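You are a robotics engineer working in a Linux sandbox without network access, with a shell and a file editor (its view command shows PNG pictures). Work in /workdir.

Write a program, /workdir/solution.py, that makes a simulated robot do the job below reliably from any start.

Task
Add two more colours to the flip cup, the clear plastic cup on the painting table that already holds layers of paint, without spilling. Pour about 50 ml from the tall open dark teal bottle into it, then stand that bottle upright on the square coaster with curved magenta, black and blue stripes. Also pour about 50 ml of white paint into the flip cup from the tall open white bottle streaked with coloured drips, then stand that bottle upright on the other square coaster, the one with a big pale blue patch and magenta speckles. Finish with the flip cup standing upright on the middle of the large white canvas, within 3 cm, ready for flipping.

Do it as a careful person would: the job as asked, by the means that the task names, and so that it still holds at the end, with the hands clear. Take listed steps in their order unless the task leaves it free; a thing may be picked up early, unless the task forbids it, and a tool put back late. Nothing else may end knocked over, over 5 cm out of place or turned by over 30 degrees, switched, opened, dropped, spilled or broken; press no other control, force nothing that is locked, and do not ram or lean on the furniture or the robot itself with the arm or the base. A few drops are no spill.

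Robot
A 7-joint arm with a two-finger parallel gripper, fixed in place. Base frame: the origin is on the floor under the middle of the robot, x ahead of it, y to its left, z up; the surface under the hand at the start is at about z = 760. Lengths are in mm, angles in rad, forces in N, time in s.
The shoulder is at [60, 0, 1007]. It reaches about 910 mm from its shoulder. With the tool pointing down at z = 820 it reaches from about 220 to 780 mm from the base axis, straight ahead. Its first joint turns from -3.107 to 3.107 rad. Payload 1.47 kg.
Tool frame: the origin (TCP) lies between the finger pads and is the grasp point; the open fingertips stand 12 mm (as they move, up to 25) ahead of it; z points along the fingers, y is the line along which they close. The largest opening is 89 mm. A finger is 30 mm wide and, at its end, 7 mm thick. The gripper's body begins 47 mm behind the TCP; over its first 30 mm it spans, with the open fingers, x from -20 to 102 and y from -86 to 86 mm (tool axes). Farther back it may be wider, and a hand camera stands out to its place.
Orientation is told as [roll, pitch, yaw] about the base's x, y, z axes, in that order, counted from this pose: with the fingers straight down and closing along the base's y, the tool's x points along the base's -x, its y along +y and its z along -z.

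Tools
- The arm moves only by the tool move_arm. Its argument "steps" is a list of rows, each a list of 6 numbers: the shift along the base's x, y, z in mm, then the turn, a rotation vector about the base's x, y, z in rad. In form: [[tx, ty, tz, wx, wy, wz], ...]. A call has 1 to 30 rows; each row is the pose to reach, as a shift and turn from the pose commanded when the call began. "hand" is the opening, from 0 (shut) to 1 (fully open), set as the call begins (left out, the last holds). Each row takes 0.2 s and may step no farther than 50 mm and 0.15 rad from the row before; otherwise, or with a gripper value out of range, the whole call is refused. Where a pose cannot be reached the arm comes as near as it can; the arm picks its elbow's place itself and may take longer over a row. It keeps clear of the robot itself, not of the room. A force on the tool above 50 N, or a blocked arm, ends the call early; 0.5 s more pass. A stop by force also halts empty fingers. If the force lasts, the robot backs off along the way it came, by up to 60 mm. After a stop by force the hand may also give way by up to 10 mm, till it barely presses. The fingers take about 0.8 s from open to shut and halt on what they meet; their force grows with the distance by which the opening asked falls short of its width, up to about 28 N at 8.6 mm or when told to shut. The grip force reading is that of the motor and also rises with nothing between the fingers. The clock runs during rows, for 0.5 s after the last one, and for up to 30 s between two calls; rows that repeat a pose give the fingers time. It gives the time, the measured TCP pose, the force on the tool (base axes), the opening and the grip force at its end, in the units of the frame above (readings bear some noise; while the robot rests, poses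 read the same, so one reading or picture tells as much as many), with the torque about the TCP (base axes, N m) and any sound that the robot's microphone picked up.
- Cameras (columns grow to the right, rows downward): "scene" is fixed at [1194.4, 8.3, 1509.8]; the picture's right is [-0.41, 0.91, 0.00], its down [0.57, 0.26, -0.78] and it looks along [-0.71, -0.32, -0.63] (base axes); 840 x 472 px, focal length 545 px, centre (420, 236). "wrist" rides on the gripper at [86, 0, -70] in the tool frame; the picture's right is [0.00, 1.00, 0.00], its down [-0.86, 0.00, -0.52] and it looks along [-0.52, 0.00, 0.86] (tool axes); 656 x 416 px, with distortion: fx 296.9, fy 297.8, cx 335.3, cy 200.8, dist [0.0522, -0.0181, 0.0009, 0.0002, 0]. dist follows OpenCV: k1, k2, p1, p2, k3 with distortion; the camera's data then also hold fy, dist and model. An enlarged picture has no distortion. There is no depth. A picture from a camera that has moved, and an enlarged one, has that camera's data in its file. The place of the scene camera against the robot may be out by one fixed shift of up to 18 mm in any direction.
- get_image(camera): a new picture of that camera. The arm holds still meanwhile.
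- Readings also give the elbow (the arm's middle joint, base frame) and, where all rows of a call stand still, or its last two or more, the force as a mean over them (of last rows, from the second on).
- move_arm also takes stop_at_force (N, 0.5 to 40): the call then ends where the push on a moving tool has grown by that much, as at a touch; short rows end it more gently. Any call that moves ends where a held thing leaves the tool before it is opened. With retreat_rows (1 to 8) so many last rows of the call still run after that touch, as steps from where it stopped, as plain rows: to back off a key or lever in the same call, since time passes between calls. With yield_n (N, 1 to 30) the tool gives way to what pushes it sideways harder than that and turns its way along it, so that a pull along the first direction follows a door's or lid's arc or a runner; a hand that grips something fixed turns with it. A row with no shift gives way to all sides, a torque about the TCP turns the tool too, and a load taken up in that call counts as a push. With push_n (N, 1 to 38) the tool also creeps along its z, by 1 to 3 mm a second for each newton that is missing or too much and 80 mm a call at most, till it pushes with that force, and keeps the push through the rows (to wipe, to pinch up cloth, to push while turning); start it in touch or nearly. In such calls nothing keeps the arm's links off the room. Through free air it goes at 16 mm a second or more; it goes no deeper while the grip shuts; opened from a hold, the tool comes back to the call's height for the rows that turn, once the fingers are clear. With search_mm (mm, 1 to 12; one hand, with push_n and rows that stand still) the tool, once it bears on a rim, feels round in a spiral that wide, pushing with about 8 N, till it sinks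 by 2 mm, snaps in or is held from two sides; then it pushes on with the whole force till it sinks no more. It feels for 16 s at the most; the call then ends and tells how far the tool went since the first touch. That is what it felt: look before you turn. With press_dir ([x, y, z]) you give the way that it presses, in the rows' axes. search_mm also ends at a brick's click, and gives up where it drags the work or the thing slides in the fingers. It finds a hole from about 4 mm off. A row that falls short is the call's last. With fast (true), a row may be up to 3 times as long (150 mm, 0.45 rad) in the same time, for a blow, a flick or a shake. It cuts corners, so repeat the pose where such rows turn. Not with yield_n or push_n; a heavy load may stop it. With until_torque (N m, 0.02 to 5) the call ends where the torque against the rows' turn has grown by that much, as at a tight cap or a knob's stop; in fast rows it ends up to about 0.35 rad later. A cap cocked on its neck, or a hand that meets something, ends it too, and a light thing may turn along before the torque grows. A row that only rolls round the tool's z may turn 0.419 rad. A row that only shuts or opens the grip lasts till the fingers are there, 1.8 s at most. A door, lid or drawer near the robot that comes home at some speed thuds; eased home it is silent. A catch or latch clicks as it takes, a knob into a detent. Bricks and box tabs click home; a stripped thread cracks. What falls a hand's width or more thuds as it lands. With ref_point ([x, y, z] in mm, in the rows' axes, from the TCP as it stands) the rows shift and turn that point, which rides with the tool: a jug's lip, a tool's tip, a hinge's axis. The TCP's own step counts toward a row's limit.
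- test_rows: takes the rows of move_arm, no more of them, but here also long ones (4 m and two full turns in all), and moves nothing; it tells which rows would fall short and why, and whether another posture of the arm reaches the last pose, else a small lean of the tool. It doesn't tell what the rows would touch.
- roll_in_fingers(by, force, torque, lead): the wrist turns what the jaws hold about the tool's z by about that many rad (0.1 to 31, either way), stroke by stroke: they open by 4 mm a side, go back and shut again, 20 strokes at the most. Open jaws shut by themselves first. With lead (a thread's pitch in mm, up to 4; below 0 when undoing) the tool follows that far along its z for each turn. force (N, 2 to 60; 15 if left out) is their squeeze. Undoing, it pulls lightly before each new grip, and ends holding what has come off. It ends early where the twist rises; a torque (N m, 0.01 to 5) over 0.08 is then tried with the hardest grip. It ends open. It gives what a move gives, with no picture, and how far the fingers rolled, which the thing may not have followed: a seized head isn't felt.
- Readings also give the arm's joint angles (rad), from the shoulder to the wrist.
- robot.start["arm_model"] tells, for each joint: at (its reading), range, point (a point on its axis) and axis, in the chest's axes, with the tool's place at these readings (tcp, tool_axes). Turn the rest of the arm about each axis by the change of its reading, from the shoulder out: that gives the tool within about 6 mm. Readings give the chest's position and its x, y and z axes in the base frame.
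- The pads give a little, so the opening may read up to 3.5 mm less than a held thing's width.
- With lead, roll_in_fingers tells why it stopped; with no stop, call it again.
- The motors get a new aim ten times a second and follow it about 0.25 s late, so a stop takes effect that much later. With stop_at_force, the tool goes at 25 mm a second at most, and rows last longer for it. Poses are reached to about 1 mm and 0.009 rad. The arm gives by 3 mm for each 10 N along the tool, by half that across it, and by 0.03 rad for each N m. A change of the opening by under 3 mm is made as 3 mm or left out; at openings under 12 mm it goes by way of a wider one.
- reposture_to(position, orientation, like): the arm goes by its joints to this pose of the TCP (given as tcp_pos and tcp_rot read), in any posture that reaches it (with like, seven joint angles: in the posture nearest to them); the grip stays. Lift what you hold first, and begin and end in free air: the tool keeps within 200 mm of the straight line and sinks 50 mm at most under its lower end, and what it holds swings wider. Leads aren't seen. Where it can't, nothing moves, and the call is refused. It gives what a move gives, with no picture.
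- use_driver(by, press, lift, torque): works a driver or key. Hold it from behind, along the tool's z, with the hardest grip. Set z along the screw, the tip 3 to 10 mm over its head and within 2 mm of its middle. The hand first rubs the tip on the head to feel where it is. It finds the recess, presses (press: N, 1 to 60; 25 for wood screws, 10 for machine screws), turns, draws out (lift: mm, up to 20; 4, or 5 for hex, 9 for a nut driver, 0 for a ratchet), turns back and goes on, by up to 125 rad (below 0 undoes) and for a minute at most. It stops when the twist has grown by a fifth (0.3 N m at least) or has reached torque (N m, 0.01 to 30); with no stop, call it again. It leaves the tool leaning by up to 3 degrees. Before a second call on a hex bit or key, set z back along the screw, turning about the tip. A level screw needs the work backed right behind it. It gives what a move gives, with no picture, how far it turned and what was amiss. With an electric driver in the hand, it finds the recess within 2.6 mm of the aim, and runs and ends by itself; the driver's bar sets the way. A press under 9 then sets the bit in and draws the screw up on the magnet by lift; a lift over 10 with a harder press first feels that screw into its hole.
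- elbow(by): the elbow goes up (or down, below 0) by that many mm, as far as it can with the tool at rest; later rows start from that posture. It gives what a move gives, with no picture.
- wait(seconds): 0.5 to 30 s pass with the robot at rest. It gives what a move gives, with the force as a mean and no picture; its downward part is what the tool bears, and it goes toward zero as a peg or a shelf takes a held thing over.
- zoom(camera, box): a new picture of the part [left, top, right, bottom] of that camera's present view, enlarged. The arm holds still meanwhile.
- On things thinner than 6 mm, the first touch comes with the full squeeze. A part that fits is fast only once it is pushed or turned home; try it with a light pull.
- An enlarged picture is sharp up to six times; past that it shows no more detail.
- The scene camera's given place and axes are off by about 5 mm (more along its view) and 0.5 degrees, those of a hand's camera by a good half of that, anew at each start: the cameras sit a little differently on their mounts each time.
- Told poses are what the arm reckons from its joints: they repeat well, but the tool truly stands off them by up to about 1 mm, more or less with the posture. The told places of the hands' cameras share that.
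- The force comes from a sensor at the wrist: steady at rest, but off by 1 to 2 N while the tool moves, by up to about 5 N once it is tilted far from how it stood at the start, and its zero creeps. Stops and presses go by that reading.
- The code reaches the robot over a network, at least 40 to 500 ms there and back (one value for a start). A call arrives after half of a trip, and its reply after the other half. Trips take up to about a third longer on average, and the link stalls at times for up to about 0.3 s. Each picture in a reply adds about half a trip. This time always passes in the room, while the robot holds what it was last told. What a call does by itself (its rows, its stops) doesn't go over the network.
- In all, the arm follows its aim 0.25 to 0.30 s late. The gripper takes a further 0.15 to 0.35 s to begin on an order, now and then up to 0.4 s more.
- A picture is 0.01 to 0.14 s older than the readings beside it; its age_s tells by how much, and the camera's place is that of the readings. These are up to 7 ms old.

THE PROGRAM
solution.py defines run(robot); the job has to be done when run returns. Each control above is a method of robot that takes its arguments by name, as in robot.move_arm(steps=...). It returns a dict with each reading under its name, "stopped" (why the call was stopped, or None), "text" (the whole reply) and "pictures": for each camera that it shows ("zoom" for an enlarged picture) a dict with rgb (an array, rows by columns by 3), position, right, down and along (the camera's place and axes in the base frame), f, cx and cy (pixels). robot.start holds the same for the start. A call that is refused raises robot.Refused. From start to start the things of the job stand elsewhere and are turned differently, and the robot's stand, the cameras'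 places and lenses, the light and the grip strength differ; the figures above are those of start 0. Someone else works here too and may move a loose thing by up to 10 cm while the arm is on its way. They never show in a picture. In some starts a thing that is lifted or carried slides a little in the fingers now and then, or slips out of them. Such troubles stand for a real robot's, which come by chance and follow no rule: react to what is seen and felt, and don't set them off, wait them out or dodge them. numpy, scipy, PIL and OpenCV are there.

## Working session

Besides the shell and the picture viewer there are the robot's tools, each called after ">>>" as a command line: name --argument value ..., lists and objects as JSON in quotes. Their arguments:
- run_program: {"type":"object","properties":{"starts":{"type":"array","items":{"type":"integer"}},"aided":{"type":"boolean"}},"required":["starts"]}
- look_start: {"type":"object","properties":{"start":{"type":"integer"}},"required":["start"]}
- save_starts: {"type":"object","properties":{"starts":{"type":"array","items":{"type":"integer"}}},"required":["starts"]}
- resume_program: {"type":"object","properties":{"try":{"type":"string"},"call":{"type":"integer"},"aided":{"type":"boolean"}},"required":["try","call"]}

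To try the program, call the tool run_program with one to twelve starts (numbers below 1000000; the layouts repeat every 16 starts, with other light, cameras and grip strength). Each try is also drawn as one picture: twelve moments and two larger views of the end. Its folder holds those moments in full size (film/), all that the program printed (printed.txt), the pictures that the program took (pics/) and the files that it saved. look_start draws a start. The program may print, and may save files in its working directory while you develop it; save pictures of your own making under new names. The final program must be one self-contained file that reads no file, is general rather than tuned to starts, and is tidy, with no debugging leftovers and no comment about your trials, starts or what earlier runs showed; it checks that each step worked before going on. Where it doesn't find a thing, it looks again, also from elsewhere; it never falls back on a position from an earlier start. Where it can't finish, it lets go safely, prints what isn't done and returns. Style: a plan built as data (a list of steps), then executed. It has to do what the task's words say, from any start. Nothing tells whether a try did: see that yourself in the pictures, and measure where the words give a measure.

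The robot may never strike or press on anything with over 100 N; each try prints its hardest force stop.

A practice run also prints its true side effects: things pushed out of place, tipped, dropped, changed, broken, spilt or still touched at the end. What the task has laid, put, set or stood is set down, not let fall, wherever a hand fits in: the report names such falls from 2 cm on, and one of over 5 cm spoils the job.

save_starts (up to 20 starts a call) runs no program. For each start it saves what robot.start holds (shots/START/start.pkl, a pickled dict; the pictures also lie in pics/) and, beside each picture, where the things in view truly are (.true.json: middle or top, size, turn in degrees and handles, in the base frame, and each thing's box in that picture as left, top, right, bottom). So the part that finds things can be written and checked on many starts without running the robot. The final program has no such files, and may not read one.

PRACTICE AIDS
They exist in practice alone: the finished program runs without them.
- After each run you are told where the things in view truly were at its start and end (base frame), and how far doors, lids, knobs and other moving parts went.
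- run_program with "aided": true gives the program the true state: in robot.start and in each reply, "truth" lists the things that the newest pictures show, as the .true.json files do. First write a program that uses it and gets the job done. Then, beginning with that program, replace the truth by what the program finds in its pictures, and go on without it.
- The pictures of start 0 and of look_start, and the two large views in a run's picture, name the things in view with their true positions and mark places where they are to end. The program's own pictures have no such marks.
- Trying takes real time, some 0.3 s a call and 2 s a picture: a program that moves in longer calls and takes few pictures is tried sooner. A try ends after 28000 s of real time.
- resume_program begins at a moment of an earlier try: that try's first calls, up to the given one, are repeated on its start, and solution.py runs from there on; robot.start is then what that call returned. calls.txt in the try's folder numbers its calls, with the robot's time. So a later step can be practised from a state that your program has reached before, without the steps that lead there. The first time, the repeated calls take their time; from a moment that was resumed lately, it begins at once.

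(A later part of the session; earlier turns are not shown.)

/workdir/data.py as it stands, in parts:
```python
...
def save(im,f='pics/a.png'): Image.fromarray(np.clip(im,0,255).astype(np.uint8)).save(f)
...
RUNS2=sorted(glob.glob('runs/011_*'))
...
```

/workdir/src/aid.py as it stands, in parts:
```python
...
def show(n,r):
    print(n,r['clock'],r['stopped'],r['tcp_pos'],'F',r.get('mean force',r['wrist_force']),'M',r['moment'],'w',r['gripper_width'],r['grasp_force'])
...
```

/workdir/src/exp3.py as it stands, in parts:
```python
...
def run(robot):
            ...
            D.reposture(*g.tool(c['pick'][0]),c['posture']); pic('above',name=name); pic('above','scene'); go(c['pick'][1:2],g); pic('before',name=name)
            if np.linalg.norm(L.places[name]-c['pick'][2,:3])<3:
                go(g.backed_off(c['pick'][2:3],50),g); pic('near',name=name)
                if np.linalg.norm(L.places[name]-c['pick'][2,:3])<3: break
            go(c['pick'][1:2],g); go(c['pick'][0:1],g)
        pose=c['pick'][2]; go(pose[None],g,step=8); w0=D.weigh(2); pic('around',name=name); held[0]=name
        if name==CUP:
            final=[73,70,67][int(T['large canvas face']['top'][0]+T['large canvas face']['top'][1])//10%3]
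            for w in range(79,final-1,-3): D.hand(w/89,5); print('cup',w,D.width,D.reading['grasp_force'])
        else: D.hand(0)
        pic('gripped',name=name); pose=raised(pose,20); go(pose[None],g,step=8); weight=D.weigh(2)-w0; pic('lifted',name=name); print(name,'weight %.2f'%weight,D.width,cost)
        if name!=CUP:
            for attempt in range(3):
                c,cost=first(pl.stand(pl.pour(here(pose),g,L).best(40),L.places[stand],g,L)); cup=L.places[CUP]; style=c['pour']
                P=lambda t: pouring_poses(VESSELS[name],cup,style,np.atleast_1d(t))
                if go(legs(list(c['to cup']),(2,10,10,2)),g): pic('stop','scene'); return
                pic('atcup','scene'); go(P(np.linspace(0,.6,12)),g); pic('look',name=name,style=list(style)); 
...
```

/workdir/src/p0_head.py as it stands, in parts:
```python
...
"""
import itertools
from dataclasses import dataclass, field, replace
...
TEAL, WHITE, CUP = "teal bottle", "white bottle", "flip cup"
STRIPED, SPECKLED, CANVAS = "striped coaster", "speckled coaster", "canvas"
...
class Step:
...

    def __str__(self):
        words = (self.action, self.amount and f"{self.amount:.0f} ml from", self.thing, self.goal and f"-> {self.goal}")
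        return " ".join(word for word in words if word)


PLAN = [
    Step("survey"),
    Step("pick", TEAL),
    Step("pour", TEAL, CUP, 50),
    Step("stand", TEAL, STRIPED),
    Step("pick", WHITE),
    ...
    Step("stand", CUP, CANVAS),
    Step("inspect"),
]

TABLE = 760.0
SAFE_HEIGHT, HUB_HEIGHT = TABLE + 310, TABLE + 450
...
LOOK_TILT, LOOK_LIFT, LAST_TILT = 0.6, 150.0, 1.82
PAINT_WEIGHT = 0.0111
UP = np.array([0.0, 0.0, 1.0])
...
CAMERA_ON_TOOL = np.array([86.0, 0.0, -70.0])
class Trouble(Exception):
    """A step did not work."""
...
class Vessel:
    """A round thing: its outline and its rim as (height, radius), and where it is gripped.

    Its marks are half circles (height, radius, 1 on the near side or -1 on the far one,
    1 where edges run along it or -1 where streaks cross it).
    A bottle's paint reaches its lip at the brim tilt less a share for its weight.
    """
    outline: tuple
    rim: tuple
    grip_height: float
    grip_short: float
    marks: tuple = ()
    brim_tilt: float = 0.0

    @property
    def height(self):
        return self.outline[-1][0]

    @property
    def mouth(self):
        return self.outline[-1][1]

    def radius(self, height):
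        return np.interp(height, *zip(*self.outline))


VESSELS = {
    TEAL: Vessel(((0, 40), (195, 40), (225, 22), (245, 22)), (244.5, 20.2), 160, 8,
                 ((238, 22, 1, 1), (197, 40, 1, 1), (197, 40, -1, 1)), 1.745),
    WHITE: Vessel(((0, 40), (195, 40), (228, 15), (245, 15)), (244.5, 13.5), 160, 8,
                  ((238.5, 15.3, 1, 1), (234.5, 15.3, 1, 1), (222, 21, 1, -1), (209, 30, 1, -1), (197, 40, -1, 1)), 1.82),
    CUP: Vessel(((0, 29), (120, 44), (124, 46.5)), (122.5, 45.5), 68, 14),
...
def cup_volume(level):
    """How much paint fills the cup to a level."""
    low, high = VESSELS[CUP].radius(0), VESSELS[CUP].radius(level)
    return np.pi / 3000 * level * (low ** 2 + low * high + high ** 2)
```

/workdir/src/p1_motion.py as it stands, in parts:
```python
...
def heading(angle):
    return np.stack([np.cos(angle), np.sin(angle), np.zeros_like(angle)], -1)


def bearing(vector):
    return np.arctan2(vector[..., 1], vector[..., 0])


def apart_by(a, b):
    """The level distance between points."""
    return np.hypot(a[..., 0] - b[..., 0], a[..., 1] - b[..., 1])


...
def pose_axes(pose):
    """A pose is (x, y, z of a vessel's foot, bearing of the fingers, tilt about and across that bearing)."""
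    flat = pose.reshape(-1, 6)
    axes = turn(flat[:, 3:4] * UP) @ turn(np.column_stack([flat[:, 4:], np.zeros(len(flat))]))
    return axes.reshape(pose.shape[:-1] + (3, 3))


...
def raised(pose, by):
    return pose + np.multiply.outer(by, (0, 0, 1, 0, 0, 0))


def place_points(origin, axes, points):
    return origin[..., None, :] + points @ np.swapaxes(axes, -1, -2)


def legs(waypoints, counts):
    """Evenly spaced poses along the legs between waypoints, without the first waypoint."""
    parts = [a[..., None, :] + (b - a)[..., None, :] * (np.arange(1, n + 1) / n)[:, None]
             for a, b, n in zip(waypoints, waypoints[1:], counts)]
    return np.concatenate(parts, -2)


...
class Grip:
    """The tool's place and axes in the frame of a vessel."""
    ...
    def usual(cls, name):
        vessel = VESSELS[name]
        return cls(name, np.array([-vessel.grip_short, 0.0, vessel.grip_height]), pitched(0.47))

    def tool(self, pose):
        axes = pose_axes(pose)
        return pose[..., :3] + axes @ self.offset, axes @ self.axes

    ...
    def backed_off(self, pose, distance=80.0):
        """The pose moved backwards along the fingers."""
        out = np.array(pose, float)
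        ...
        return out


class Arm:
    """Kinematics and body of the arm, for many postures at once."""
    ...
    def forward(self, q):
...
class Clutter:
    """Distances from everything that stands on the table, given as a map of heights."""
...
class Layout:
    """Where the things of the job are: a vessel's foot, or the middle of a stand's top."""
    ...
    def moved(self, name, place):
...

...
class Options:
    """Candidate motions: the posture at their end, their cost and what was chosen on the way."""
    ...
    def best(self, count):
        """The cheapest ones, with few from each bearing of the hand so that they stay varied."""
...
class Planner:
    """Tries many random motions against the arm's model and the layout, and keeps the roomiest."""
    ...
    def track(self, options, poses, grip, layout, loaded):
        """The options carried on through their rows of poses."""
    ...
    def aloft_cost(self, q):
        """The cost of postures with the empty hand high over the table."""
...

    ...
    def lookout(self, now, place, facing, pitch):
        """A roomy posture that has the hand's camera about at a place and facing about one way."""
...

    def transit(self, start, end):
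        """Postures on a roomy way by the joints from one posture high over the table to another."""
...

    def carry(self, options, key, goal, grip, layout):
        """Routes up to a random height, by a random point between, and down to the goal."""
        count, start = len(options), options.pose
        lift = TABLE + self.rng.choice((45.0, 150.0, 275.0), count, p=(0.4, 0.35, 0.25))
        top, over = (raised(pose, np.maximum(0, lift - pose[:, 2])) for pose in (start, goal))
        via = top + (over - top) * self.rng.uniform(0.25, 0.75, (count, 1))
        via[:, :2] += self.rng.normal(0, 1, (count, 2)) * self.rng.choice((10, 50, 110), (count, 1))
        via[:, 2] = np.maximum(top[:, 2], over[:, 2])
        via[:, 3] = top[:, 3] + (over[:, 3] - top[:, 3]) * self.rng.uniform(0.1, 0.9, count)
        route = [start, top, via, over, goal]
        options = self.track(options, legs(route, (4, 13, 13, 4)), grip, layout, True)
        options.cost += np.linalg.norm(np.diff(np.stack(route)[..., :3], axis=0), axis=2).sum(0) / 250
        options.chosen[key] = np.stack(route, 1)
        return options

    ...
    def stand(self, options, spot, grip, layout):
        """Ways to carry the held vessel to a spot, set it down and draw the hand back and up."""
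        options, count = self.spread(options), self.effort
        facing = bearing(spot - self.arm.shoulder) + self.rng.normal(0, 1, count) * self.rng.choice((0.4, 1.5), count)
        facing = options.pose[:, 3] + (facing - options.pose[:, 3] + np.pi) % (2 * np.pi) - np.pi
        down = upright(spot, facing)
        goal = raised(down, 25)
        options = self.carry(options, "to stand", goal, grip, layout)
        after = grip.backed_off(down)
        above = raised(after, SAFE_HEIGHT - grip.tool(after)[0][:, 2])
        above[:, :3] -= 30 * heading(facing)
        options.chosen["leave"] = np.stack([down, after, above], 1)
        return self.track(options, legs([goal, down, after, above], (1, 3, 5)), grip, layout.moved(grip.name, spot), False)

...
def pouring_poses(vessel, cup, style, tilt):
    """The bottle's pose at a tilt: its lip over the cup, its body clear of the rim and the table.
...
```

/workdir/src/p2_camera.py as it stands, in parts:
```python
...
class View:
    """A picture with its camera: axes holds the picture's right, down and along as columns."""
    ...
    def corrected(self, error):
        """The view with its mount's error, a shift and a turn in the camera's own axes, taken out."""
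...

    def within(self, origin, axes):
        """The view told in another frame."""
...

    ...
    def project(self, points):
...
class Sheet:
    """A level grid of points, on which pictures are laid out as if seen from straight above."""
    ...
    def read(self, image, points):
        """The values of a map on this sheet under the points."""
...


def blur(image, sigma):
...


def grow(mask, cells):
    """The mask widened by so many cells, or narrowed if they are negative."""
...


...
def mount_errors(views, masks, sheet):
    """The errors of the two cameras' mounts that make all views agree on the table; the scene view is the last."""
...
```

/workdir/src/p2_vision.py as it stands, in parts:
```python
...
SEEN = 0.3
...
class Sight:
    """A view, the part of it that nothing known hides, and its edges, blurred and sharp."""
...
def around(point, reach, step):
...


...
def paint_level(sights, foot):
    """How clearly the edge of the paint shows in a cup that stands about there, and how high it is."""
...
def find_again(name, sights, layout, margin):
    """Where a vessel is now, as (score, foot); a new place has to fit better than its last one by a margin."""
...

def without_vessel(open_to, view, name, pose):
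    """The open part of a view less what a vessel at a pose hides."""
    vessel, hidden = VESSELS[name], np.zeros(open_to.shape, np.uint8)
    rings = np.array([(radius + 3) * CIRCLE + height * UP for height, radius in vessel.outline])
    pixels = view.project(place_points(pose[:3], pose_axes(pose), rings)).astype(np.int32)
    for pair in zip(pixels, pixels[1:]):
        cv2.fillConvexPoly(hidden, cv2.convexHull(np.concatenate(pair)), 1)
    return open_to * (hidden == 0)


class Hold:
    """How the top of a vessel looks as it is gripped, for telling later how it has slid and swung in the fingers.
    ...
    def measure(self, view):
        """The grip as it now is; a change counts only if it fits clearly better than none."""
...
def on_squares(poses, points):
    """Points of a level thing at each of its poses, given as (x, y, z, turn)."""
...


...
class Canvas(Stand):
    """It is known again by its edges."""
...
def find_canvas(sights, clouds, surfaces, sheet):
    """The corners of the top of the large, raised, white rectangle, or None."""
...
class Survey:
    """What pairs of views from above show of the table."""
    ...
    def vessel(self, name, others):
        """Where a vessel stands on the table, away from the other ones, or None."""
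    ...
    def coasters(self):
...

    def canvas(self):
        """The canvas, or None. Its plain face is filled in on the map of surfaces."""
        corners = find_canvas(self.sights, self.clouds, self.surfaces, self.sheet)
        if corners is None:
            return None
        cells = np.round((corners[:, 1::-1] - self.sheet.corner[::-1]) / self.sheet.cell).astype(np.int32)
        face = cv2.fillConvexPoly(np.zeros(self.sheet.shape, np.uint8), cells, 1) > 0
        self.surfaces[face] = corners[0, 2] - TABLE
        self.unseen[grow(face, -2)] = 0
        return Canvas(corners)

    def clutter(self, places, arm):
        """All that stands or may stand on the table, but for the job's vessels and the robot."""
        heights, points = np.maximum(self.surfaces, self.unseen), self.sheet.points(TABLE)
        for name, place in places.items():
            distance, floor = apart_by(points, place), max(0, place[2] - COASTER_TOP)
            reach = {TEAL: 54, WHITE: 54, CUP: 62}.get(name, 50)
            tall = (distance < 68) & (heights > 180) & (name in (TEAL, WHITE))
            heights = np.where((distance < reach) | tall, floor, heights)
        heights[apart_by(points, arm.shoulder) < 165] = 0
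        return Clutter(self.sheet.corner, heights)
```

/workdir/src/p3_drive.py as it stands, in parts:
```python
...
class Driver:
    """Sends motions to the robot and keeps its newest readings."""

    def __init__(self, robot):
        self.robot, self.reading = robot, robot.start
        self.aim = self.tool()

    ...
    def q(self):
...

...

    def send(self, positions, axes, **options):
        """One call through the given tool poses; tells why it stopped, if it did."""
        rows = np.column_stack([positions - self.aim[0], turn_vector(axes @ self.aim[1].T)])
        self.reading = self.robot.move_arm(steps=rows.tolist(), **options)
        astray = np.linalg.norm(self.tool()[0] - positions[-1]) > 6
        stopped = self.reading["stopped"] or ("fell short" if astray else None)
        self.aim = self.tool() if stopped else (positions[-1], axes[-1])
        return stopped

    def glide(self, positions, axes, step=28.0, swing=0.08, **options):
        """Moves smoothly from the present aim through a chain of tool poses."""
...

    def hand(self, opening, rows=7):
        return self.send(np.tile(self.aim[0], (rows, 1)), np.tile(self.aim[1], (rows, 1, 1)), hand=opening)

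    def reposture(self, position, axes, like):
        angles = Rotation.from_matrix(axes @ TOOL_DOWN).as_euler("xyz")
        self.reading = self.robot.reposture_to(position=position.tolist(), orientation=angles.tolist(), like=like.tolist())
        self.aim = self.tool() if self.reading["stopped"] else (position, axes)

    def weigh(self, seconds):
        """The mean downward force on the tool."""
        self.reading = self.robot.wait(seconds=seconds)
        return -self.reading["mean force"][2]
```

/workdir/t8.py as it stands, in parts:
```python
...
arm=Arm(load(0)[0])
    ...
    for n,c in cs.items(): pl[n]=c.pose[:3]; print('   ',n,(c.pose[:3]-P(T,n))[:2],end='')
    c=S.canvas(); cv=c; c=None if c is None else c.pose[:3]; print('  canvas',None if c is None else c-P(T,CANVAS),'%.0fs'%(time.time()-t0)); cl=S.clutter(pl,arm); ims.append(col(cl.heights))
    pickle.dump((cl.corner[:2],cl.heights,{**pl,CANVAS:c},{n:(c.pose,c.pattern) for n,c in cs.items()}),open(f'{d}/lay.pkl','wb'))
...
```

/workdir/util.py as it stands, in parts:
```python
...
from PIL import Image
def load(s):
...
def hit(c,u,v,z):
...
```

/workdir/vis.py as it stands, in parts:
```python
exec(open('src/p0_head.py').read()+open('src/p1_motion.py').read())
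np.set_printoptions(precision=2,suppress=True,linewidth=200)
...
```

```bash
cd /workdir; python - <<'EOF'
def edit(p):
    global s,path
    path=p; s=open(p).read()
def sub(a,b,cnt=1):
    global s
    assert s.count(a)>=1,a
    s=s.replace(a,b,cnt); open(path,'w').write(s)
edit('src/p2_vision.py')
a=s.index('        """The canvas, or None.'); b=s.index('        for name, place in places.items():\n            distance')
sub(s[a:b],'''        corners = find_canvas(self.sights, self.clouds, self.surfaces, self.sheet)
        return None if corners is None else Canvas(corners)

    def clutter(self, places, canvas, arm):
        """All that stands or may stand on the table, but for the job's vessels and the robot."""
        heights, points = np.maximum(self.surfaces, self.unseen), self.sheet.points(TABLE)
        corners = on_squares(canvas.pose[None], canvas.corners)[0]
        cells = np.round((corners[:, 1::-1] - self.sheet.corner[::-1]) / self.sheet.cell).astype(np.int32)
        face = cv2.fillConvexPoly(np.zeros(self.sheet.shape, np.uint8), cells, 1) > 0
        heights = np.where(face, np.maximum(canvas.pose[2] - TABLE, self.unseen * ~grow(face, -2)), heights)
''')
edit('src/p0_head.py')
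sub('''    Step("inspect"),
''','''    Step("inspect", TEAL, STRIPED),
    Step("inspect", WHITE, SPECKLED),
    Step("inspect", CUP, CANVAS),
''')
sub('''    def __str__(self):''','''    def remedy(self):
        """The steps that lead up to this one again once it has failed and the hand is empty."""
        steps = [Step("survey"), Step("pick", self.thing), Step("stand", self.thing, self.goal)]
        return steps[:{"survey": 0, "pick": 1, "pour": 2, "stand": 2, "inspect": 3}[self.action]]

    def __str__(self):''')
edit('src/p3_drive.py')
sub('''    def send(self''','''    @property
    def clock(self):
        return self.reading["clock"]

    def send(self''')
sub('''    def hand(self, opening, rows=7):
        return self.send(np.tile(self.aim[0], (rows, 1)), np.tile(self.aim[1], (rows, 1, 1)), hand=opening)
''','''    def go(self, positions, axes, **pace):
        stopped = self.glide(positions, axes, **pace)
        if stopped:
            raise Trouble(f"the arm did not get there: {stopped}")

    def shift(self, by):
        self.go((self.aim[0] + by)[None], self.aim[1][None])

    def hand(self, width, rows=7):
        self.send(np.tile(self.aim[0], (rows, 1)), np.tile(self.aim[1], (rows, 1, 1)), hand=width / self.OPEN)
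''')
sub('''        self.reading = self.robot.reposture_to(position=position.tolist(), orientation=angles.tolist(), like=like.tolist())
        self.aim = self.tool() if self.reading["stopped"] else (position, axes)
''','''        try:
            self.reading = self.robot.reposture_to(position=position.tolist(), orientation=angles.tolist(),
                                                   like=like.tolist())
        except self.robot.Refused as refusal:
            raise Trouble(f"the arm found no way: {refusal}") from refusal
        self.aim = self.tool() if self.reading["stopped"] else (position, axes)
        if self.reading["stopped"]:
            raise Trouble(f"the arm did not get there: {self.reading['stopped']}")
''')
sub('''    def __init__(self, robot):''','''    OPEN = 89.0

    def __init__(self, robot):''')
s+='''

class Eyes:
    """Takes pictures and takes the errors of the cameras' mounts out of them."""

    ENLARGE = 2.4

    def __init__(self, robot, tool):
        self.robot, self.errors, self.past_fingers = robot, {}, None
        self.whole_scene = View.of(robot.start["pictures"]["scene"])
        self.mount = View.of(robot.start["pictures"]["wrist"]).within(*tool)

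    def raw(self):
        return View.of(self.robot.get_image(camera="wrist")["pictures"]["wrist"])

    def calibrate(self, views):
        """Learns the mounts' errors and where the fingers show from raw views of the table; gives the views put right."""
        brightest = blur(np.percentile([view.image.mean(2) for view in views], 90, axis=0).astype(np.float32), 1.5)
        self.past_fingers = (~grow(brightest < 0.5 * np.median(brightest), 4)).astype(np.float32)
        masks = [self.past_fingers] * len(views[::2]) + [Sight(self.whole_scene).open_to]
        sheet = Sheet.around(self.whole_scene.hit(UP, TABLE), 750, 2.5)
        self.errors["wrist"], self.errors["scene"] = mount_errors(views[::2] + [self.whole_scene], masks, sheet)
        return [view.corrected(self.errors["wrist"]) for view in views]

    def wrist(self):
        return self.raw().corrected(self.errors["wrist"])

    def in_hand(self, view):
        """A wrist view told in the tool's frame."""
        return replace(self.mount.corrected(self.errors["wrist"]), image=view.image)

    def close_up(self, camera, whole, point):
        size = np.array(whole.image.shape[1::-1])
        half = size / (2 * self.ENLARGE)
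        middle = np.clip(whole.project(point), half, size - half)
        reply = self.robot.zoom(camera=camera, box=np.round([middle - half, middle + half]).ravel().tolist())
        return View.of(reply["pictures"]["zoom"]).corrected(self.errors[camera])

    def scene(self, point):
        return self.close_up("scene", self.whole_scene, point)
'''
open(path,'w').write(s)
EOF
cat > src/p4_job.py <<'EOF'

# ---------------------------------------------------------------- the job

STATIONS = ([(390, 1330, 1.12, np.radians(-60 + 24 * k), 0.55 * (-1) ** k) for k in range(6)]
            + [(650, 1310, 0.85, np.radians(55 - 22 * k), -0.45 * (-1) ** k) for k in range(6)])
OFF_CENTRE = {STRIPED: 16.0, SPECKLED: 16.0, CANVAS: 20.0}
MOVED = 15.0


@dataclass
class Load:
    """What the hand holds, and the pose that it was taken from."""
    hold: Hold
    grip: Grip
    origin: np.ndarray
    width: float
    weight: float = 0.0


class Job:
    """The actions of the plan, and what is known about the table."""

    def __init__(self, robot):
        self.driver = Driver(robot)
        self.eyes = Eyes(robot, self.driver.tool())
        self.arm = Arm(robot.start)
        self.planner = Planner(self.arm)
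        self.layout, self.stands, self.load, self.poured = None, {}, None, {}

    # moving

    def move(self, poses, grip, **pace):
        self.driver.go(*grip.tool(np.reshape(poses, (-1, 6))), **pace)

    def pose(self):
        return self.load.grip.pose(*self.driver.aim)

    def carry(self, route):
        self.move(legs(route, (10,) * (len(route) - 1)), self.load.grip)

    def plan(self, steps):
        places = {CUP: self.layout.places[CUP], **{name: stand.pose[:3] for name, stand in self.stands.items()}}
        grip = self.load.grip if self.load else Grip.usual(steps[0].thing)
        return self.planner.plan([(step.action, places.get(step.goal)) for step in steps],
                                 self.driver.q, grip.pose(*self.driver.aim), grip, self.layout)

    def rise(self):
        """Takes the empty hand straight up, then high over the table."""
        if self.driver.aim[0][2] < SAFE_HEIGHT - 5:
            self.driver.shift((SAFE_HEIGHT - self.driver.aim[0][2]) * UP)
        if self.driver.aim[0][2] < HUB_HEIGHT - 40:
            self.driver.shift(self.planner.rise(self.driver.q, *self.driver.aim) - self.driver.aim[0])

    def travel(self, q):
        way = self.planner.transit(self.driver.q, q)
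        for posture, position, axes in zip(way, *self.arm.forward(way)[:2]):
            self.driver.reposture(position, axes, posture)

    # looking

    def look_from(self, radius, height, pitch, outward, yaw):
        """Two raw views side by side from high over the table."""
        place = np.append(self.arm.shoulder[:2], height) + radius * heading(outward)
        self.travel(self.planner.lookout(self.driver.q, place, outward + yaw, pitch))
        first, (position, axes) = self.eyes.raw(), self.driver.aim
        sides = np.array([50, -50])[:, None] * axes[:, 1]
        postures, reached = self.arm.follow(np.tile(self.driver.q, (2, 1)), position + sides, np.array([axes, axes]))
        self.driver.shift(sides[np.where(reached, self.planner.aloft_cost(postures), np.inf).argmin()])
        return [first, self.eyes.raw()]

    def sight(self, view, open_to=None):
        """A view less what the held vessel hides."""
        open_to = np.ones(view.image.shape[:2], np.float32) if open_to is None else open_to
        if self.load:
            position, axes = self.driver.aim
            frame = axes @ self.load.grip.axes.T
            open_to = without_vessel(open_to, view.within(position - frame @ self.load.grip.offset, frame), self.load.grip.name)
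        return Sight(view, open_to)

    def wrist_sight(self):
        """A new view from the hand, which also tells how what it holds has slid in the fingers."""
        view = self.eyes.wrist()
        if self.load:
            if self.driver.width < self.load.width - 8:
                raise Trouble(f"the {self.load.grip.name} has left the fingers")
            self.load.grip = self.load.hold.measure(self.eyes.in_hand(view))
        return self.sight(view, self.eyes.past_fingers)

    def find(self, name, sights):
        score, foot = find_again(name, sights, self.layout, 0.08)
        if score < SEEN:
            raise Trouble(f"the {name} is not seen standing where it should")
        self.layout = self.layout.moved(name, foot)
        return foot

    def glance(self, names):
        """Looks from afar whether someone has moved any of these vessels."""
        for name in names:
            if not self.load or name != self.load.grip.name:
                last = self.layout.places[name]
                sight = self.sight(self.eyes.scene(last + 0.8 * VESSELS[name].height * UP))
                score, foot = find_again(name, [sight], self.layout, 0.2)
                if score > SEEN + 0.1 and apart_by(foot, last) > MOVED:
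                    self.layout = self.layout.moved(name, foot)

    def follow(self, goal, sights):
        """The middle of a stand, as these sights and the scene camera show it."""
        stand = self.stands[goal]
        stand.follow(sights + [self.sight(self.eyes.scene(stand.pose[:3]))])
        return stand.pose[:3]

    def verify(self, step, sights):
        off = apart_by(self.find(step.thing, sights), self.follow(step.goal, sights))
        if off > OFF_CENTRE[step.goal]:
            raise Trouble(f"the {step.thing} stands {off:.0f} mm off the middle of the {step.goal}")

    def learn(self, survey):
        """Takes in what a survey shows; tells what it lacks."""
        places = {}
        for name in VESSELS:
            score, foot = find_again(name, survey.sights, self.layout, 0.08) if self.layout else (0.0, None)
            foot = foot if score > SEEN else survey.vessel(name, places.values())
            if foot is not None:
                places[name] = foot
        if len(self.stands) < len(OFF_CENTRE):
            found = {**survey.coasters(), CANVAS: survey.canvas()}
            self.stands.update({name: stand for name, stand in found.items() if stand})
        missing = [name for name in (*VESSELS, *OFF_CENTRE) if name not in places and name not in self.stands]
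        if not missing:
            flat = {name: self.stands[name].pose[:3] for name in (STRIPED, SPECKLED)}
            self.layout = Layout(survey.clutter({**flat, **places}, self.stands[CANVAS], self.arm), places)
        return missing

    # gripping

    def approach(self, route, grip):
        """Brings the open hand around a vessel, looking as it goes; backs out if the vessel turns out to be elsewhere."""
        hub, above, before, pose = route
        stops = [above, *legs([above, before], (int((above[2] - before[2]) / 70) + 1,)), grip.backed_off(pose, 50)]
        shift, gone = np.zeros(6), [hub]
        for stop in stops:
            self.move(stop + shift, grip)
            gone.append(stop + shift)
            shift[:3] = self.find(grip.name, [self.wrist_sight()]) - pose[:3]
            if np.linalg.norm(shift) > MOVED:
                self.move(gone[::-1], grip)
                return False
        self.move([stops[-1] + shift, pose + shift], grip, step=10)
        return True

    def close(self, name):
        """Shuts the fingers on a bottle, or little by little on the thin cup."""
        for width in (79, 76, 73, 70, 67) if name == CUP else (0,):
            self.driver.hand(width, 5 if width else 8)
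            if self.driver.reading["grasp_force"] > 9 and max(66, width + 1) < self.driver.width < 84:
                return
        self.release()
        raise Trouble(f"the fingers did not close on the {name}")

    def lower(self):
        """Lowers the held vessel till what is under it bears it."""
        hanging, (position, axes) = self.driver.weigh(0.5), self.driver.aim
        for _ in range(4):
            if not self.driver.glide((position - 45 * UP)[None], axes[None], step=3, stop_at_force=2):
                break
            if hanging - self.driver.weigh(0.5) > 0.8:
                return
        raise Trouble(f"nothing was felt under the {self.load.grip.name}")

    def release(self):
        """Opens the hand and draws it back."""
        if self.load:
            self.layout = self.layout.moved(self.load.grip.name, self.standing_place())
        self.load = None
        self.driver.hand(Driver.OPEN)
        self.driver.shift(-80 * self.driver.aim[1][:, 2])

    def standing_place(self):
        """Where the held vessel's foot is, at the height of the surface nearest to it."""
        foot = self.pose()[:3]
        tops = np.array([TABLE] + [stand.pose[2] for stand in self.stands.values() if apart_by(stand.pose, foot) < 150])
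        return np.append(foot[:2], tops[np.abs(tops - foot[2]).argmin()])

    def let_go(self):
        """Puts what is held back where it came from, and takes the hand clear."""
        if self.load and self.driver.width > self.load.width - 8:
            pose, origin = self.pose(), self.load.origin
            try:
                route = self.planner.plan([("stand", origin[:3])], self.driver.q, pose, self.load.grip, self.layout)["to stand"]
            except Trouble:
                origin[3] = pose[3] + (origin[3] - pose[3] + np.pi) % (2 * np.pi) - np.pi
                route = [pose, raised(pose, max(0, SAFE_HEIGHT - 35 - pose[2])), raised(origin, 275), raised(origin, 25)]
            self.carry(route)
            self.lower()
        if self.load:
            self.release()
        self.rise()

    # the actions

    def survey(self, _step, _later):
        self.rise()
        views, missing = [], ["table"]
        for fan in (1.0, -1.4):
            for radius, height, pitch, offset, yaw in STATIONS:
                outward = bearing(self.eyes.whole_scene.hit(UP, TABLE) - self.arm.shoulder) + fan * offset
                with contextlib.suppress(Trouble):
                    views += self.look_from(radius, height, pitch, outward, yaw)
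            if len(views) >= len(STATIONS):
                missing = self.learn(Survey(self.eyes.calibrate(views), self.eyes.past_fingers))
            if not missing:
                return
        raise Trouble("not found: " + ", ".join(missing))

    def pick(self, step, later):
        grip = Grip.usual(step.thing)
        for _ in range(4):
            self.rise()
            self.glance(VESSELS)
            way = self.plan([step] + later)
            self.travel(way["q"])
            if self.planner.confirms(self.driver.q, way["pick"], grip, self.layout) and self.approach(way["pick"], grip):
                break
        else:
            raise Trouble(f"the hand did not get around the {step.thing}")
        empty = self.driver.weigh(1)
        self.close(step.thing)
        hold = Hold(grip, self.eyes.in_hand(self.eyes.wrist()))
        self.load = Load(hold, grip, grip.pose(*self.driver.aim), self.driver.width)
        self.move(raised(self.pose(), 20), grip, step=8)
        self.load.weight = self.driver.weigh(1) - empty
        if self.load.weight < 1:
            raise Trouble(f"the {step.thing} does not hang in the fingers")

    def pour(self, step, later):
        for _ in range(5):
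            self.wrist_sight()
            self.glance(VESSELS)
            way = self.plan([step] + later)
            self.carry(way["to cup"])
            if Pouring(self, way["pour"]).run(step.amount):
                return
        raise Trouble(f"the {CUP} did not stay under the {step.thing}")

    def stand(self, step, _later):
        for _ in range(5):
            sight = self.wrist_sight()
            self.glance(VESSELS)
            spot = self.follow(step.goal, [sight]).copy()
            way = self.plan([step])
            route = way["to stand"]
            for part in (route[:-1], route[-2:]):
                self.carry(part)
                if apart_by(self.follow(step.goal, [self.wrist_sight()]), spot) > 6:
                    break
            else:
                break
        else:
            raise Trouble(f"the {step.goal} did not stay in place")
        self.move(route[-1], self.load.grip)
        self.lower()
        self.release()
        sights = [self.wrist_sight()]
        self.driver.shift(way["leave"][2, :3] - way["leave"][1, :3])
        self.verify(step, sights + [self.wrist_sight()])

    def inspect(self, step, _later):
        self.rise()
        place = self.layout.places[step.thing]
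        radius = np.clip(apart_by(place, self.arm.shoulder) - 150, 390, 650)
        views = self.look_from(radius, 1310, 0.85, bearing(place - self.arm.shoulder), 0.0)
        self.verify(step, [self.sight(view.corrected(self.eyes.errors["wrist"]), self.eyes.past_fingers) for view in views])


class Pouring:
    """Tips the held bottle over the cup. The flow is followed by the bottle's weight, the result read off the cup."""

    NUDGE, TILT_PER_NEWTON = 0.01, 0.042
    SHORTFALL = 8.0

    def __init__(self, job, style):
        self.job, self.driver, self.load, self.style = job, job.driver, job.load, style
        self.name, self.cup = job.load.grip.name, job.layout.places[CUP]

    def tilt(self):
        return np.arccos(np.clip(self.driver.aim[1][2] @ self.load.grip.axes[2], -1, 1))

    def tools(self, tilts):
        return self.load.grip.tool(pouring_poses(VESSELS[self.name], self.cup, self.style, np.asarray(tilts)))

    def tip(self, tilt):
        self.driver.go(*self.tools(np.linspace(self.tilt(), tilt, 20)))

    def nudge(self, tilts):
        stopped = self.driver.send(*self.tools(tilts))
        if stopped:
            raise Trouble(f"the {self.name} was held up while pouring: {stopped}")

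    def cup_moved(self):
        return apart_by(self.job.layout.places[CUP], self.cup) > MOVED

    def look(self):
        """Finds the cup again from the hand and tells how much it holds; NaN if that does not show."""
        self.tip(LOOK_TILT)
        self.driver.weigh(3)
        sight = self.job.wrist_sight()
        foot = self.job.find(CUP, [sight])
        score, level = paint_level([self.job.sight(self.job.eyes.close_up("wrist", sight.view, foot + 85 * UP))], foot)
        return cup_volume(level) if score > 0.15 else np.nan

    def dose(self, wanted):
        """Tips the bottle on in small steps till paint runs, and back as it has lost the wanted amount; gives that loss."""
        tilt, lost, rate = self.tilt(), 0.0, 0.0
        while tilt < LAST_TILT:
            tilt, since, before = tilt + self.NUDGE, self.driver.clock, rate
            self.nudge([tilt])
            times, amounts = [], []
            while len(times) < 3 or rate > 0:
                period = -self.driver.clock
                amounts.append(-self.driver.weigh(0.5) / PAINT_WEIGHT)
                times.append(self.driver.clock)
                period += times[-1]
                if len(times) > 1:
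                    rate = np.polyfit(times[-4:], amounts[-4:], 1)[0]
                    rate *= rate > 2
                now = lost + (0.6 * before + 0.3 * rate) * (times[0] - since) + amounts[-1] - amounts[0]
                spare = (wanted - now) / max(rate, 1.0) - period - 0.15
                if spare < period:
                    self.nudge([tilt] * int(max(0, spare) / 0.2 + 0.5) + [tilt - 0.12])
                    self.driver.weigh(2)
                    return max(wanted, now + rate * (period + 0.15)), tilt
            lost = now if now > 10 else max(0, now - 2)
        return lost, tilt

    def run(self, amount):
        """Pours what is still to be poured and brings the bottle upright; tells whether the cup stayed for it."""
        poured = self.job.poured
        poured.setdefault(self.name, 0.0)
        start = VESSELS[self.name].brim_tilt - self.TILT_PER_NEWTON * self.load.weight - 0.11
        try:
            held = self.look()
            for _ in range(4):
                if poured[self.name] > amount - self.SHORTFALL:
                    return True
                if self.cup_moved():
                    return False
                self.cup = self.job.layout.places[CUP]
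                self.tip(start - 0.1)
                self.job.wrist_sight()
                self.job.glance([CUP])
                if self.cup_moved():
                    return False
                self.tip(start)
                felt, tilt = self.dose(amount - 2 - poured[self.name])
                poured[self.name] += felt
                before, held, start = held, self.look(), tilt - 0.03
                if abs(held - before - felt) < 30:
                    poured[self.name] += held - before - felt
            if poured[self.name] > amount - 2 * self.SHORTFALL:
                return True
            raise Trouble(f"only {poured[self.name]:.0f} ml came out of the {self.name}")
        finally:
            self.tip(0.0)


def run(robot):
    job, todo, setbacks = Job(robot), list(PLAN), 0
    while todo and setbacks < 5:
        step = todo[0]
        later = itertools.takewhile(lambda other: other.thing == step.thing and other.action != "inspect", todo[1:])
        try:
            getattr(job, step.action)(step, list(later))
            print(f"done: {todo.pop(0)}")
        except (Trouble, robot.Refused) as trouble:
            print(f"failed: {step}: {trouble}")
            setbacks += 1
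            todo[:0] = step.remedy()
            try:
                job.let_go()
            except (Trouble, robot.Refused) as more_trouble:
                print(f"could not let go and get clear: {more_trouble}")
                break
    if todo:
        print("not done:", "; ".join(str(step) for step in todo))
EOF
python - <<'EOF'
def edit(p):
    global s,path
    path=p; s=open(p).read()
def sub(a,b,cnt=1):
    global s
    assert s.count(a)>=1,a
    s=s.replace(a,b,cnt); open(path,'w').write(s)
edit('/workdir/src/p0_head.py'); sub('import itertools','import contextlib\nimport itertools')
edit('/workdir/src/p2_vision.py')
sub('''def without_vessel(open_to, view, name, pose):
    """The open part of a view less what a vessel at a pose hides."""''','''def without_vessel(open_to, view, name):
    """The open part of a view, told in a vessel's frame, less what the vessel hides."""''')
sub("view.project(place_points(pose[:3], pose_axes(pose), rings))","view.project(rings)")
edit('/workdir/src/p1_motion.py')
sub('''    def carry(self, options''','''    def confirms(self, q, route, grip, layout):
        """Whether the empty hand can take a route from the posture that the arm really has."""
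        options = Options(q[None], route[:1], np.zeros(1))
        return np.isfinite(self.track(options, legs(route, (4, 5, 4))[None], grip, layout, False).cost[0])

    def carry(self, options''')
EOF
cat > build.sh <<'EOF'
#!/bin/bash
# build.sh [dbg]
cd /workdir; python - "$@" <<'PY'
import sys
parts=['p0_head','p1_motion','p2_camera','p2_relief','p2_vision','p3_drive','p4_job']+sys.argv[1:]
s='\n\n\n'.join(open(f'src/{p}.py').read().strip('\n') for p in parts)+'\n'
open('solution.py','w').write(s); compile(s,'solution.py','exec'); print(len(s.splitlines()),'lines')
PY
EOF
chmod +x build.sh; ./build.sh
sed -i 's/cl=S.clutter(pl,arm)/cl=S.clutter(pl,cv,arm)/' t8.py
cat > t14.py <<'EOF'
exec(open('data.py').read())
from util import load
for d in RUNS2:
    st=load(int(d.split('start')[1])%16)[0]; arm=Arm(st); pl=Planner(arm); T=json.load(open(f'{d}/truth.json'))
    corner,H,places,_=pickle.load(open(f'{d}/lay.pkl','rb'))
    sc=View.of(st['pictures']['scene']); b0=bearing(sc.hit(UP,TABLE)-arm.shoulder); q=np.array(st['joint angles']); out=[]; t0=time.time()
    for r,z,pit,off,yaw in ([(390, 1330, 1.12, np.radians(-60 + 24 * k), 0.55 * (-1) ** k) for k in range(6)]+ [(650, 1310, 0.85, np.radians(55 - 22 * k), -0.45 * (-1) ** k) for k in range(6)]):
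        place=np.append(arm.shoulder[:2],z)+r*heading(b0+off)
        try:
            e=pl.lookout(q,place,b0+off+yaw,pit); w=pl.transit(q,e); q=e; p,a=arm.forward(q[None])[:2]
            out.append('%d/%.1f/%d'%(np.linalg.norm(p[0]+a[0]@CAMERA_ON_TOOL-place),pl.aloft_cost(q[None])[0],len(w)))
        except Trouble as e: out.append(str(e))
    print(d[-2:],*out,'%.0fs'%(time.time()-t0))
    if any(n not in places for n in VESSELS): continue
    L=Layout(Clutter(corner,H),{n:places[n] for n in VESSELS})
    for n,s in [(TEAL,STRIPED),(WHITE,SPECKLED),(CUP,CANVAS)]:
        t0=time.time()
        try:
            c=pl.plan([('pick',None)]+[('pour',L.places[CUP])]*(n!=CUP)+[('stand',places[s])],q,np.zeros(6),Grip.usual(n),L)
            print('  ',n,pl.effort,c.get('pour'),'pick facing %.2f'%(c['pick'][0,3]-b0),len(pl.transit(q,c['q'])),'%.0fs'%(time.time()-t0))
        except Trouble as e: print('  ',n,e)
        L=L.moved(n,places[s])
EOF
python t14.py
```

```text
1633 lines
16 2/0.0/4 3/0.0/1 8/0.0/2 0/0.0/2 6/0.0/2 6/0.0/1 0/0.0/1 2/0.0/2 2/0.0/2 10/0.0/2 6/0.0/1 7/0.0/1 3s
17 2/0.0/2 4/0.0/1 0/0.0/2 12/0.0/1 0/0.0/1 76/0.1/1 78/0.4/2 7/0.0/1 13/0.0/1 2/0.0/1 5/0.0/2 5/0.0/2 3s
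   teal bottle 1500 [ -4.02  -1.27 275.    45.  ] pick facing -2.96 2 11s
   white bottle 1500 [  2.51  -1.47 275.    45.  ] pick facing 1.64 2 11s
   flip cup 1500 None pick facing 0.92 1 5s
18 2/0.0/1 4/0.0/1 0/0.0/1 37/0.0/1 42/0.0/2 47/0.2/4 42/0.4/1 no clear way was found over the table no clear way was found over the table no clear way was found over the table no clear way was found over the table no clear way was found over the table 5s
   teal bottle 1500 [  0.5    1.61 275.   110.  ] pick facing -2.61 3 10s
   white bottle no clear way was found over the table
   flip cup 1500 None pick facing 0.36 3 4s
19 5/0.0/2 3/0.0/2 1/0.0/2 0/0.0/1 0/0.0/2 48/0.1/1 52/0.0/2 7/0.0/1 13/0.0/2 2/0.0/2 5/0.0/2 5/0.0/2 3s
   teal bottle 1500 [ -3.88  -1.48 275.    45.  ] pick facing -3.36 2 11s
   white bottle 1500 [  2.53  -1.47 275.    45.  ] pick facing 2.00 2 10s
   flip cup 1500 None pick facing -0.03 2 4s
20 5/0.0/2 3/0.0/2 1/0.0/2 0/0.0/1 0/0.0/2 32/0.3/1 11/0.0/2 1/0.0/2 4/0.0/2 5/0.0/2 8/0.0/1 3/0.0/1 2s
   teal bottle 1500 [  2.61  -1.33 275.   110.  ] pick facing 1.94 2 7s
   white bottle no clear way was found for the white bottle
   flip cup 1500 None pick facing 1.78 1 4s
23 4/0.0/2 4/0.0/1 0/0.0/2 9/0.0/2 8/0.0/1 122/0.5/1 41/0.8/2 no clear way was found over the table no clear way was found over the table no clear way was found over the table no clear way was found over the table no clear way was found over the table 4s
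   teal bottle no clear way was found over the table
   white bottle no clear way was found over the table
   flip cup no clear way was found over the table
24 2/0.0/3 3/0.0/1 8/0.0/2 26/0.1/1 14/0.0/2 1/0.0/2 1/0.0/1 2/0.0/2 2/0.0/2 10/0.0/2 6/0.0/1 7/0.0/1 3s
27 2/0.0/1 4/0.0/1 0/0.0/2 9/0.0/2 8/0.0/1 122/0.7/1 41/0.8/2 no clear way was found over the table no clear way was found over the table no clear way was found over the table no clear way was found over the table no clear way was found over the table 3s
   teal bottle no clear way was found over the table
   white bottle no clear way was found over the table
   flip cup 1500 None pick facing 1.06 3 5s
```

```bash
cd /workdir; cat > t15.py <<'EOF'
exec(open('data.py').read())
from util import load
for d in [RUNS2[2],RUNS2[5]]:
    st=load(int(d.split('start')[1])%16)[0]; arm=Arm(st); pl=Planner(arm)
    sc=View.of(st['pictures']['scene']); b0=bearing(sc.hit(UP,TABLE)-arm.shoulder); q=np.array(st['joint angles']); print(b0,q,arm.post,arm.shoulder,arm.limits.T)
    for r,z,pit,off,yaw in ([(390, 1330, 1.12, np.radians(-60 + 24 * k), 0.55 * (-1) ** k) for k in range(6)]+ [(650, 1310, 0.85, np.radians(55 - 22 * k), -0.45 * (-1) ** k) for k in range(2)]):
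        place=np.append(arm.shoulder[:2],z)+r*heading(b0+off)
        e=pl.lookout(q,place,b0+off+yaw,pit); print(e,np.degrees(b0+off).round(),arm.forward(e[None])[0])
        try: pl.transit(q,e); q=e
        except Trouble: print('stuck',pl.aloft_cost(np.linspace(q,e,12)))
d=RUNS2[4]; st=load(4)[0]; arm=Arm(st); pl=Planner(arm); corner,H,places,_=pickle.load(open(f'{d}/lay.pkl','rb'))
L=Layout(Clutter(corner,H),{n:places[n] for n in VESSELS}).moved(TEAL,places[STRIPED]); pl.effort=4000; g=Grip.usual(WHITE)
o=pl.pick(g,L); print('pick',np.isfinite(o.cost).sum(),o.best(40).pose[:,3],o.best(40).cost)
o=pl.pour(o,L.places[CUP],g,L); print('pour',np.isfinite(o.cost).sum()); 
if np.isfinite(o.cost).any(): o=pl.stand(o,places[SPECKLED],g,L); print('stand',np.isfinite(o.cost).sum())
im=cv2.resize(cv2.applyColorMap(np.clip((H+20)*255/330,0,255).astype(np.uint8),cv2.COLORMAP_TURBO)[...,::-1],None,fx=6,fy=6,interpolation=cv2.INTER_NEAREST).copy()
for n,p in {**places,'sh':arm.shoulder,'post':arm.post}.items(): u=((p[:2]-corner)/10*6+3)[::-1].astype(int); cv2.circle(im,tuple(u.tolist()),24,(255,255,255)); cv2.putText(im,n[:5],tuple(u.tolist()),0,.5,(255,255,255))
save(im)
EOF
python t15.py
```

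```text
1.4292561644930022 [ 1.51 -0.07  0.01  1.69  0.    1.52 -1.62] [-90.  175.1] [  60.     0.1 1006.9] [[-3.05 -2.02 -3.05 -0.05 -3.05 -1.66 -3.05]
 [ 3.05  2.06  3.05  3.16  3.05  3.11  3.05]]
[ 0.67 -0.65 -0.33  1.95  0.05  1.43 -0.59] 22.0 [[ 392.8   106.84 1229.52]]
[ 0.55 -0.67  0.28  1.98 -0.04  1.41  0.5 ] 46.0 [[ 286.44  262.14 1229.52]]
[ 1.11 -0.62 -0.09  1.97  0.23  1.44 -0.69] 70.0 [[ 200.52  319.69 1229.52]]
[ 1.87 -0.73 -0.14  2.04 -0.22  1.39  0.28] 94.0 [[  65.93  338.15 1229.52]]
[ 2.33 -0.35 -0.53  1.68  0.24  1.59 -1.17] 118.0 [[ -64.73  379.41 1229.52]]
[ 1.3  -0.81  0.82  1.73  0.39  1.56  0.48] 142.0 [[-288.23  204.49 1229.52]]
[ 0.76 -0.71  1.24  1.71  0.7   0.95 -0.04] 137.0 [[-375.17  399.32 1200.65]]
[ 0.86  0.33  1.24  1.5  -0.05  0.85 -0.41] 115.0 [[-199.57  592.96 1200.65]]
stuck [0.35 0.89  inf  inf  inf  inf  inf  inf  inf 1.38 0.3  0.  ]
1.0974676219461825 [ 1.92  0.13  0.02  1.42 -0.    1.59 -1.21] [-90.  175.2] [  60.     0.2 1007. ] [[-3.05 -2.02 -3.05 -0.05 -3.05 -1.66 -3.05]
 [ 3.05  2.06  3.05  3.16  3.05  3.11  3.05]]
[ 0.52 -0.67 -0.42  1.94 -0.04  1.43 -0.51] 3.0 [[ 414.26   -4.52 1229.52]]
[ 0.41 -0.63  0.19  1.97 -0.14  1.42  0.62] 27.0 [[ 357.87  180.56 1229.52]]
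[ 0.78 -0.62 -0.09  1.97  0.23  1.44 -0.69] 51.0 [[ 297.    256.37 1229.52]]
[ 1.56 -0.63 -0.04  1.98 -0.27  1.41  0.59] 75.0 [[ 142.58  343.18 1229.52]]
[ 2.12 -0.66 -0.39  1.95 -0.03  1.41 -0.5 ] 99.0 [[  33.24  356.9  1229.52]]
[ 2.41 -0.7  -0.36  1.99 -0.25  1.36  0.04] 123.0 [[ -29.95  354.33 1229.52]]
[ 0.11 -0.87  1.27  1.56  0.98  1.1  -0.19] 118.0 [[-202.49  569.66 1200.65]]
[ 0.78  0.07  0.83  1.61  0.32  0.84 -0.58] 96.0 [[   2.25  621.53 1200.65]]
stuck [0.82  inf  inf  inf  inf  inf  inf  inf 1.24 0.42 0.07 0.  ]
pick 660 [2.4  2.51 2.49 2.41 2.46 2.28 2.14 2.53 2.17 2.43 2.08 2.55 2.34 2.06 2.59 2.27 2.6  2.61 2.08 2.66 2.49 2.67 2.07 2.49 2.77 2.73 2.76 2.27 2.74 2.71 2.83 2.72 2.85 2.9  2.3  2.94 2.28 2.95 3.02
 2.18] [0.13 0.14 0.14 0.14 0.14 0.15 0.15 0.15 0.15 0.15 0.15 0.15 0.15 0.16 0.16 0.16 0.16 0.16 0.16 0.16 0.17 0.17 0.17 0.17 0.19 0.19 0.19 0.2  0.2  0.21 0.21 0.22 0.23 0.23 0.24 0.26 0.28 0.29 0.31
 0.32]Traceback (most recent call last):
  File "/workdir/t15.py", line 14, in <module>
    o=pl.pour(o,L.places[CUP],g,L); print('pour',np.isfinite(o.cost).sum());
  File "p1_motion", line 387, in pour
  File "p1_motion", line 236, in best
Trouble: no clear way was found
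```

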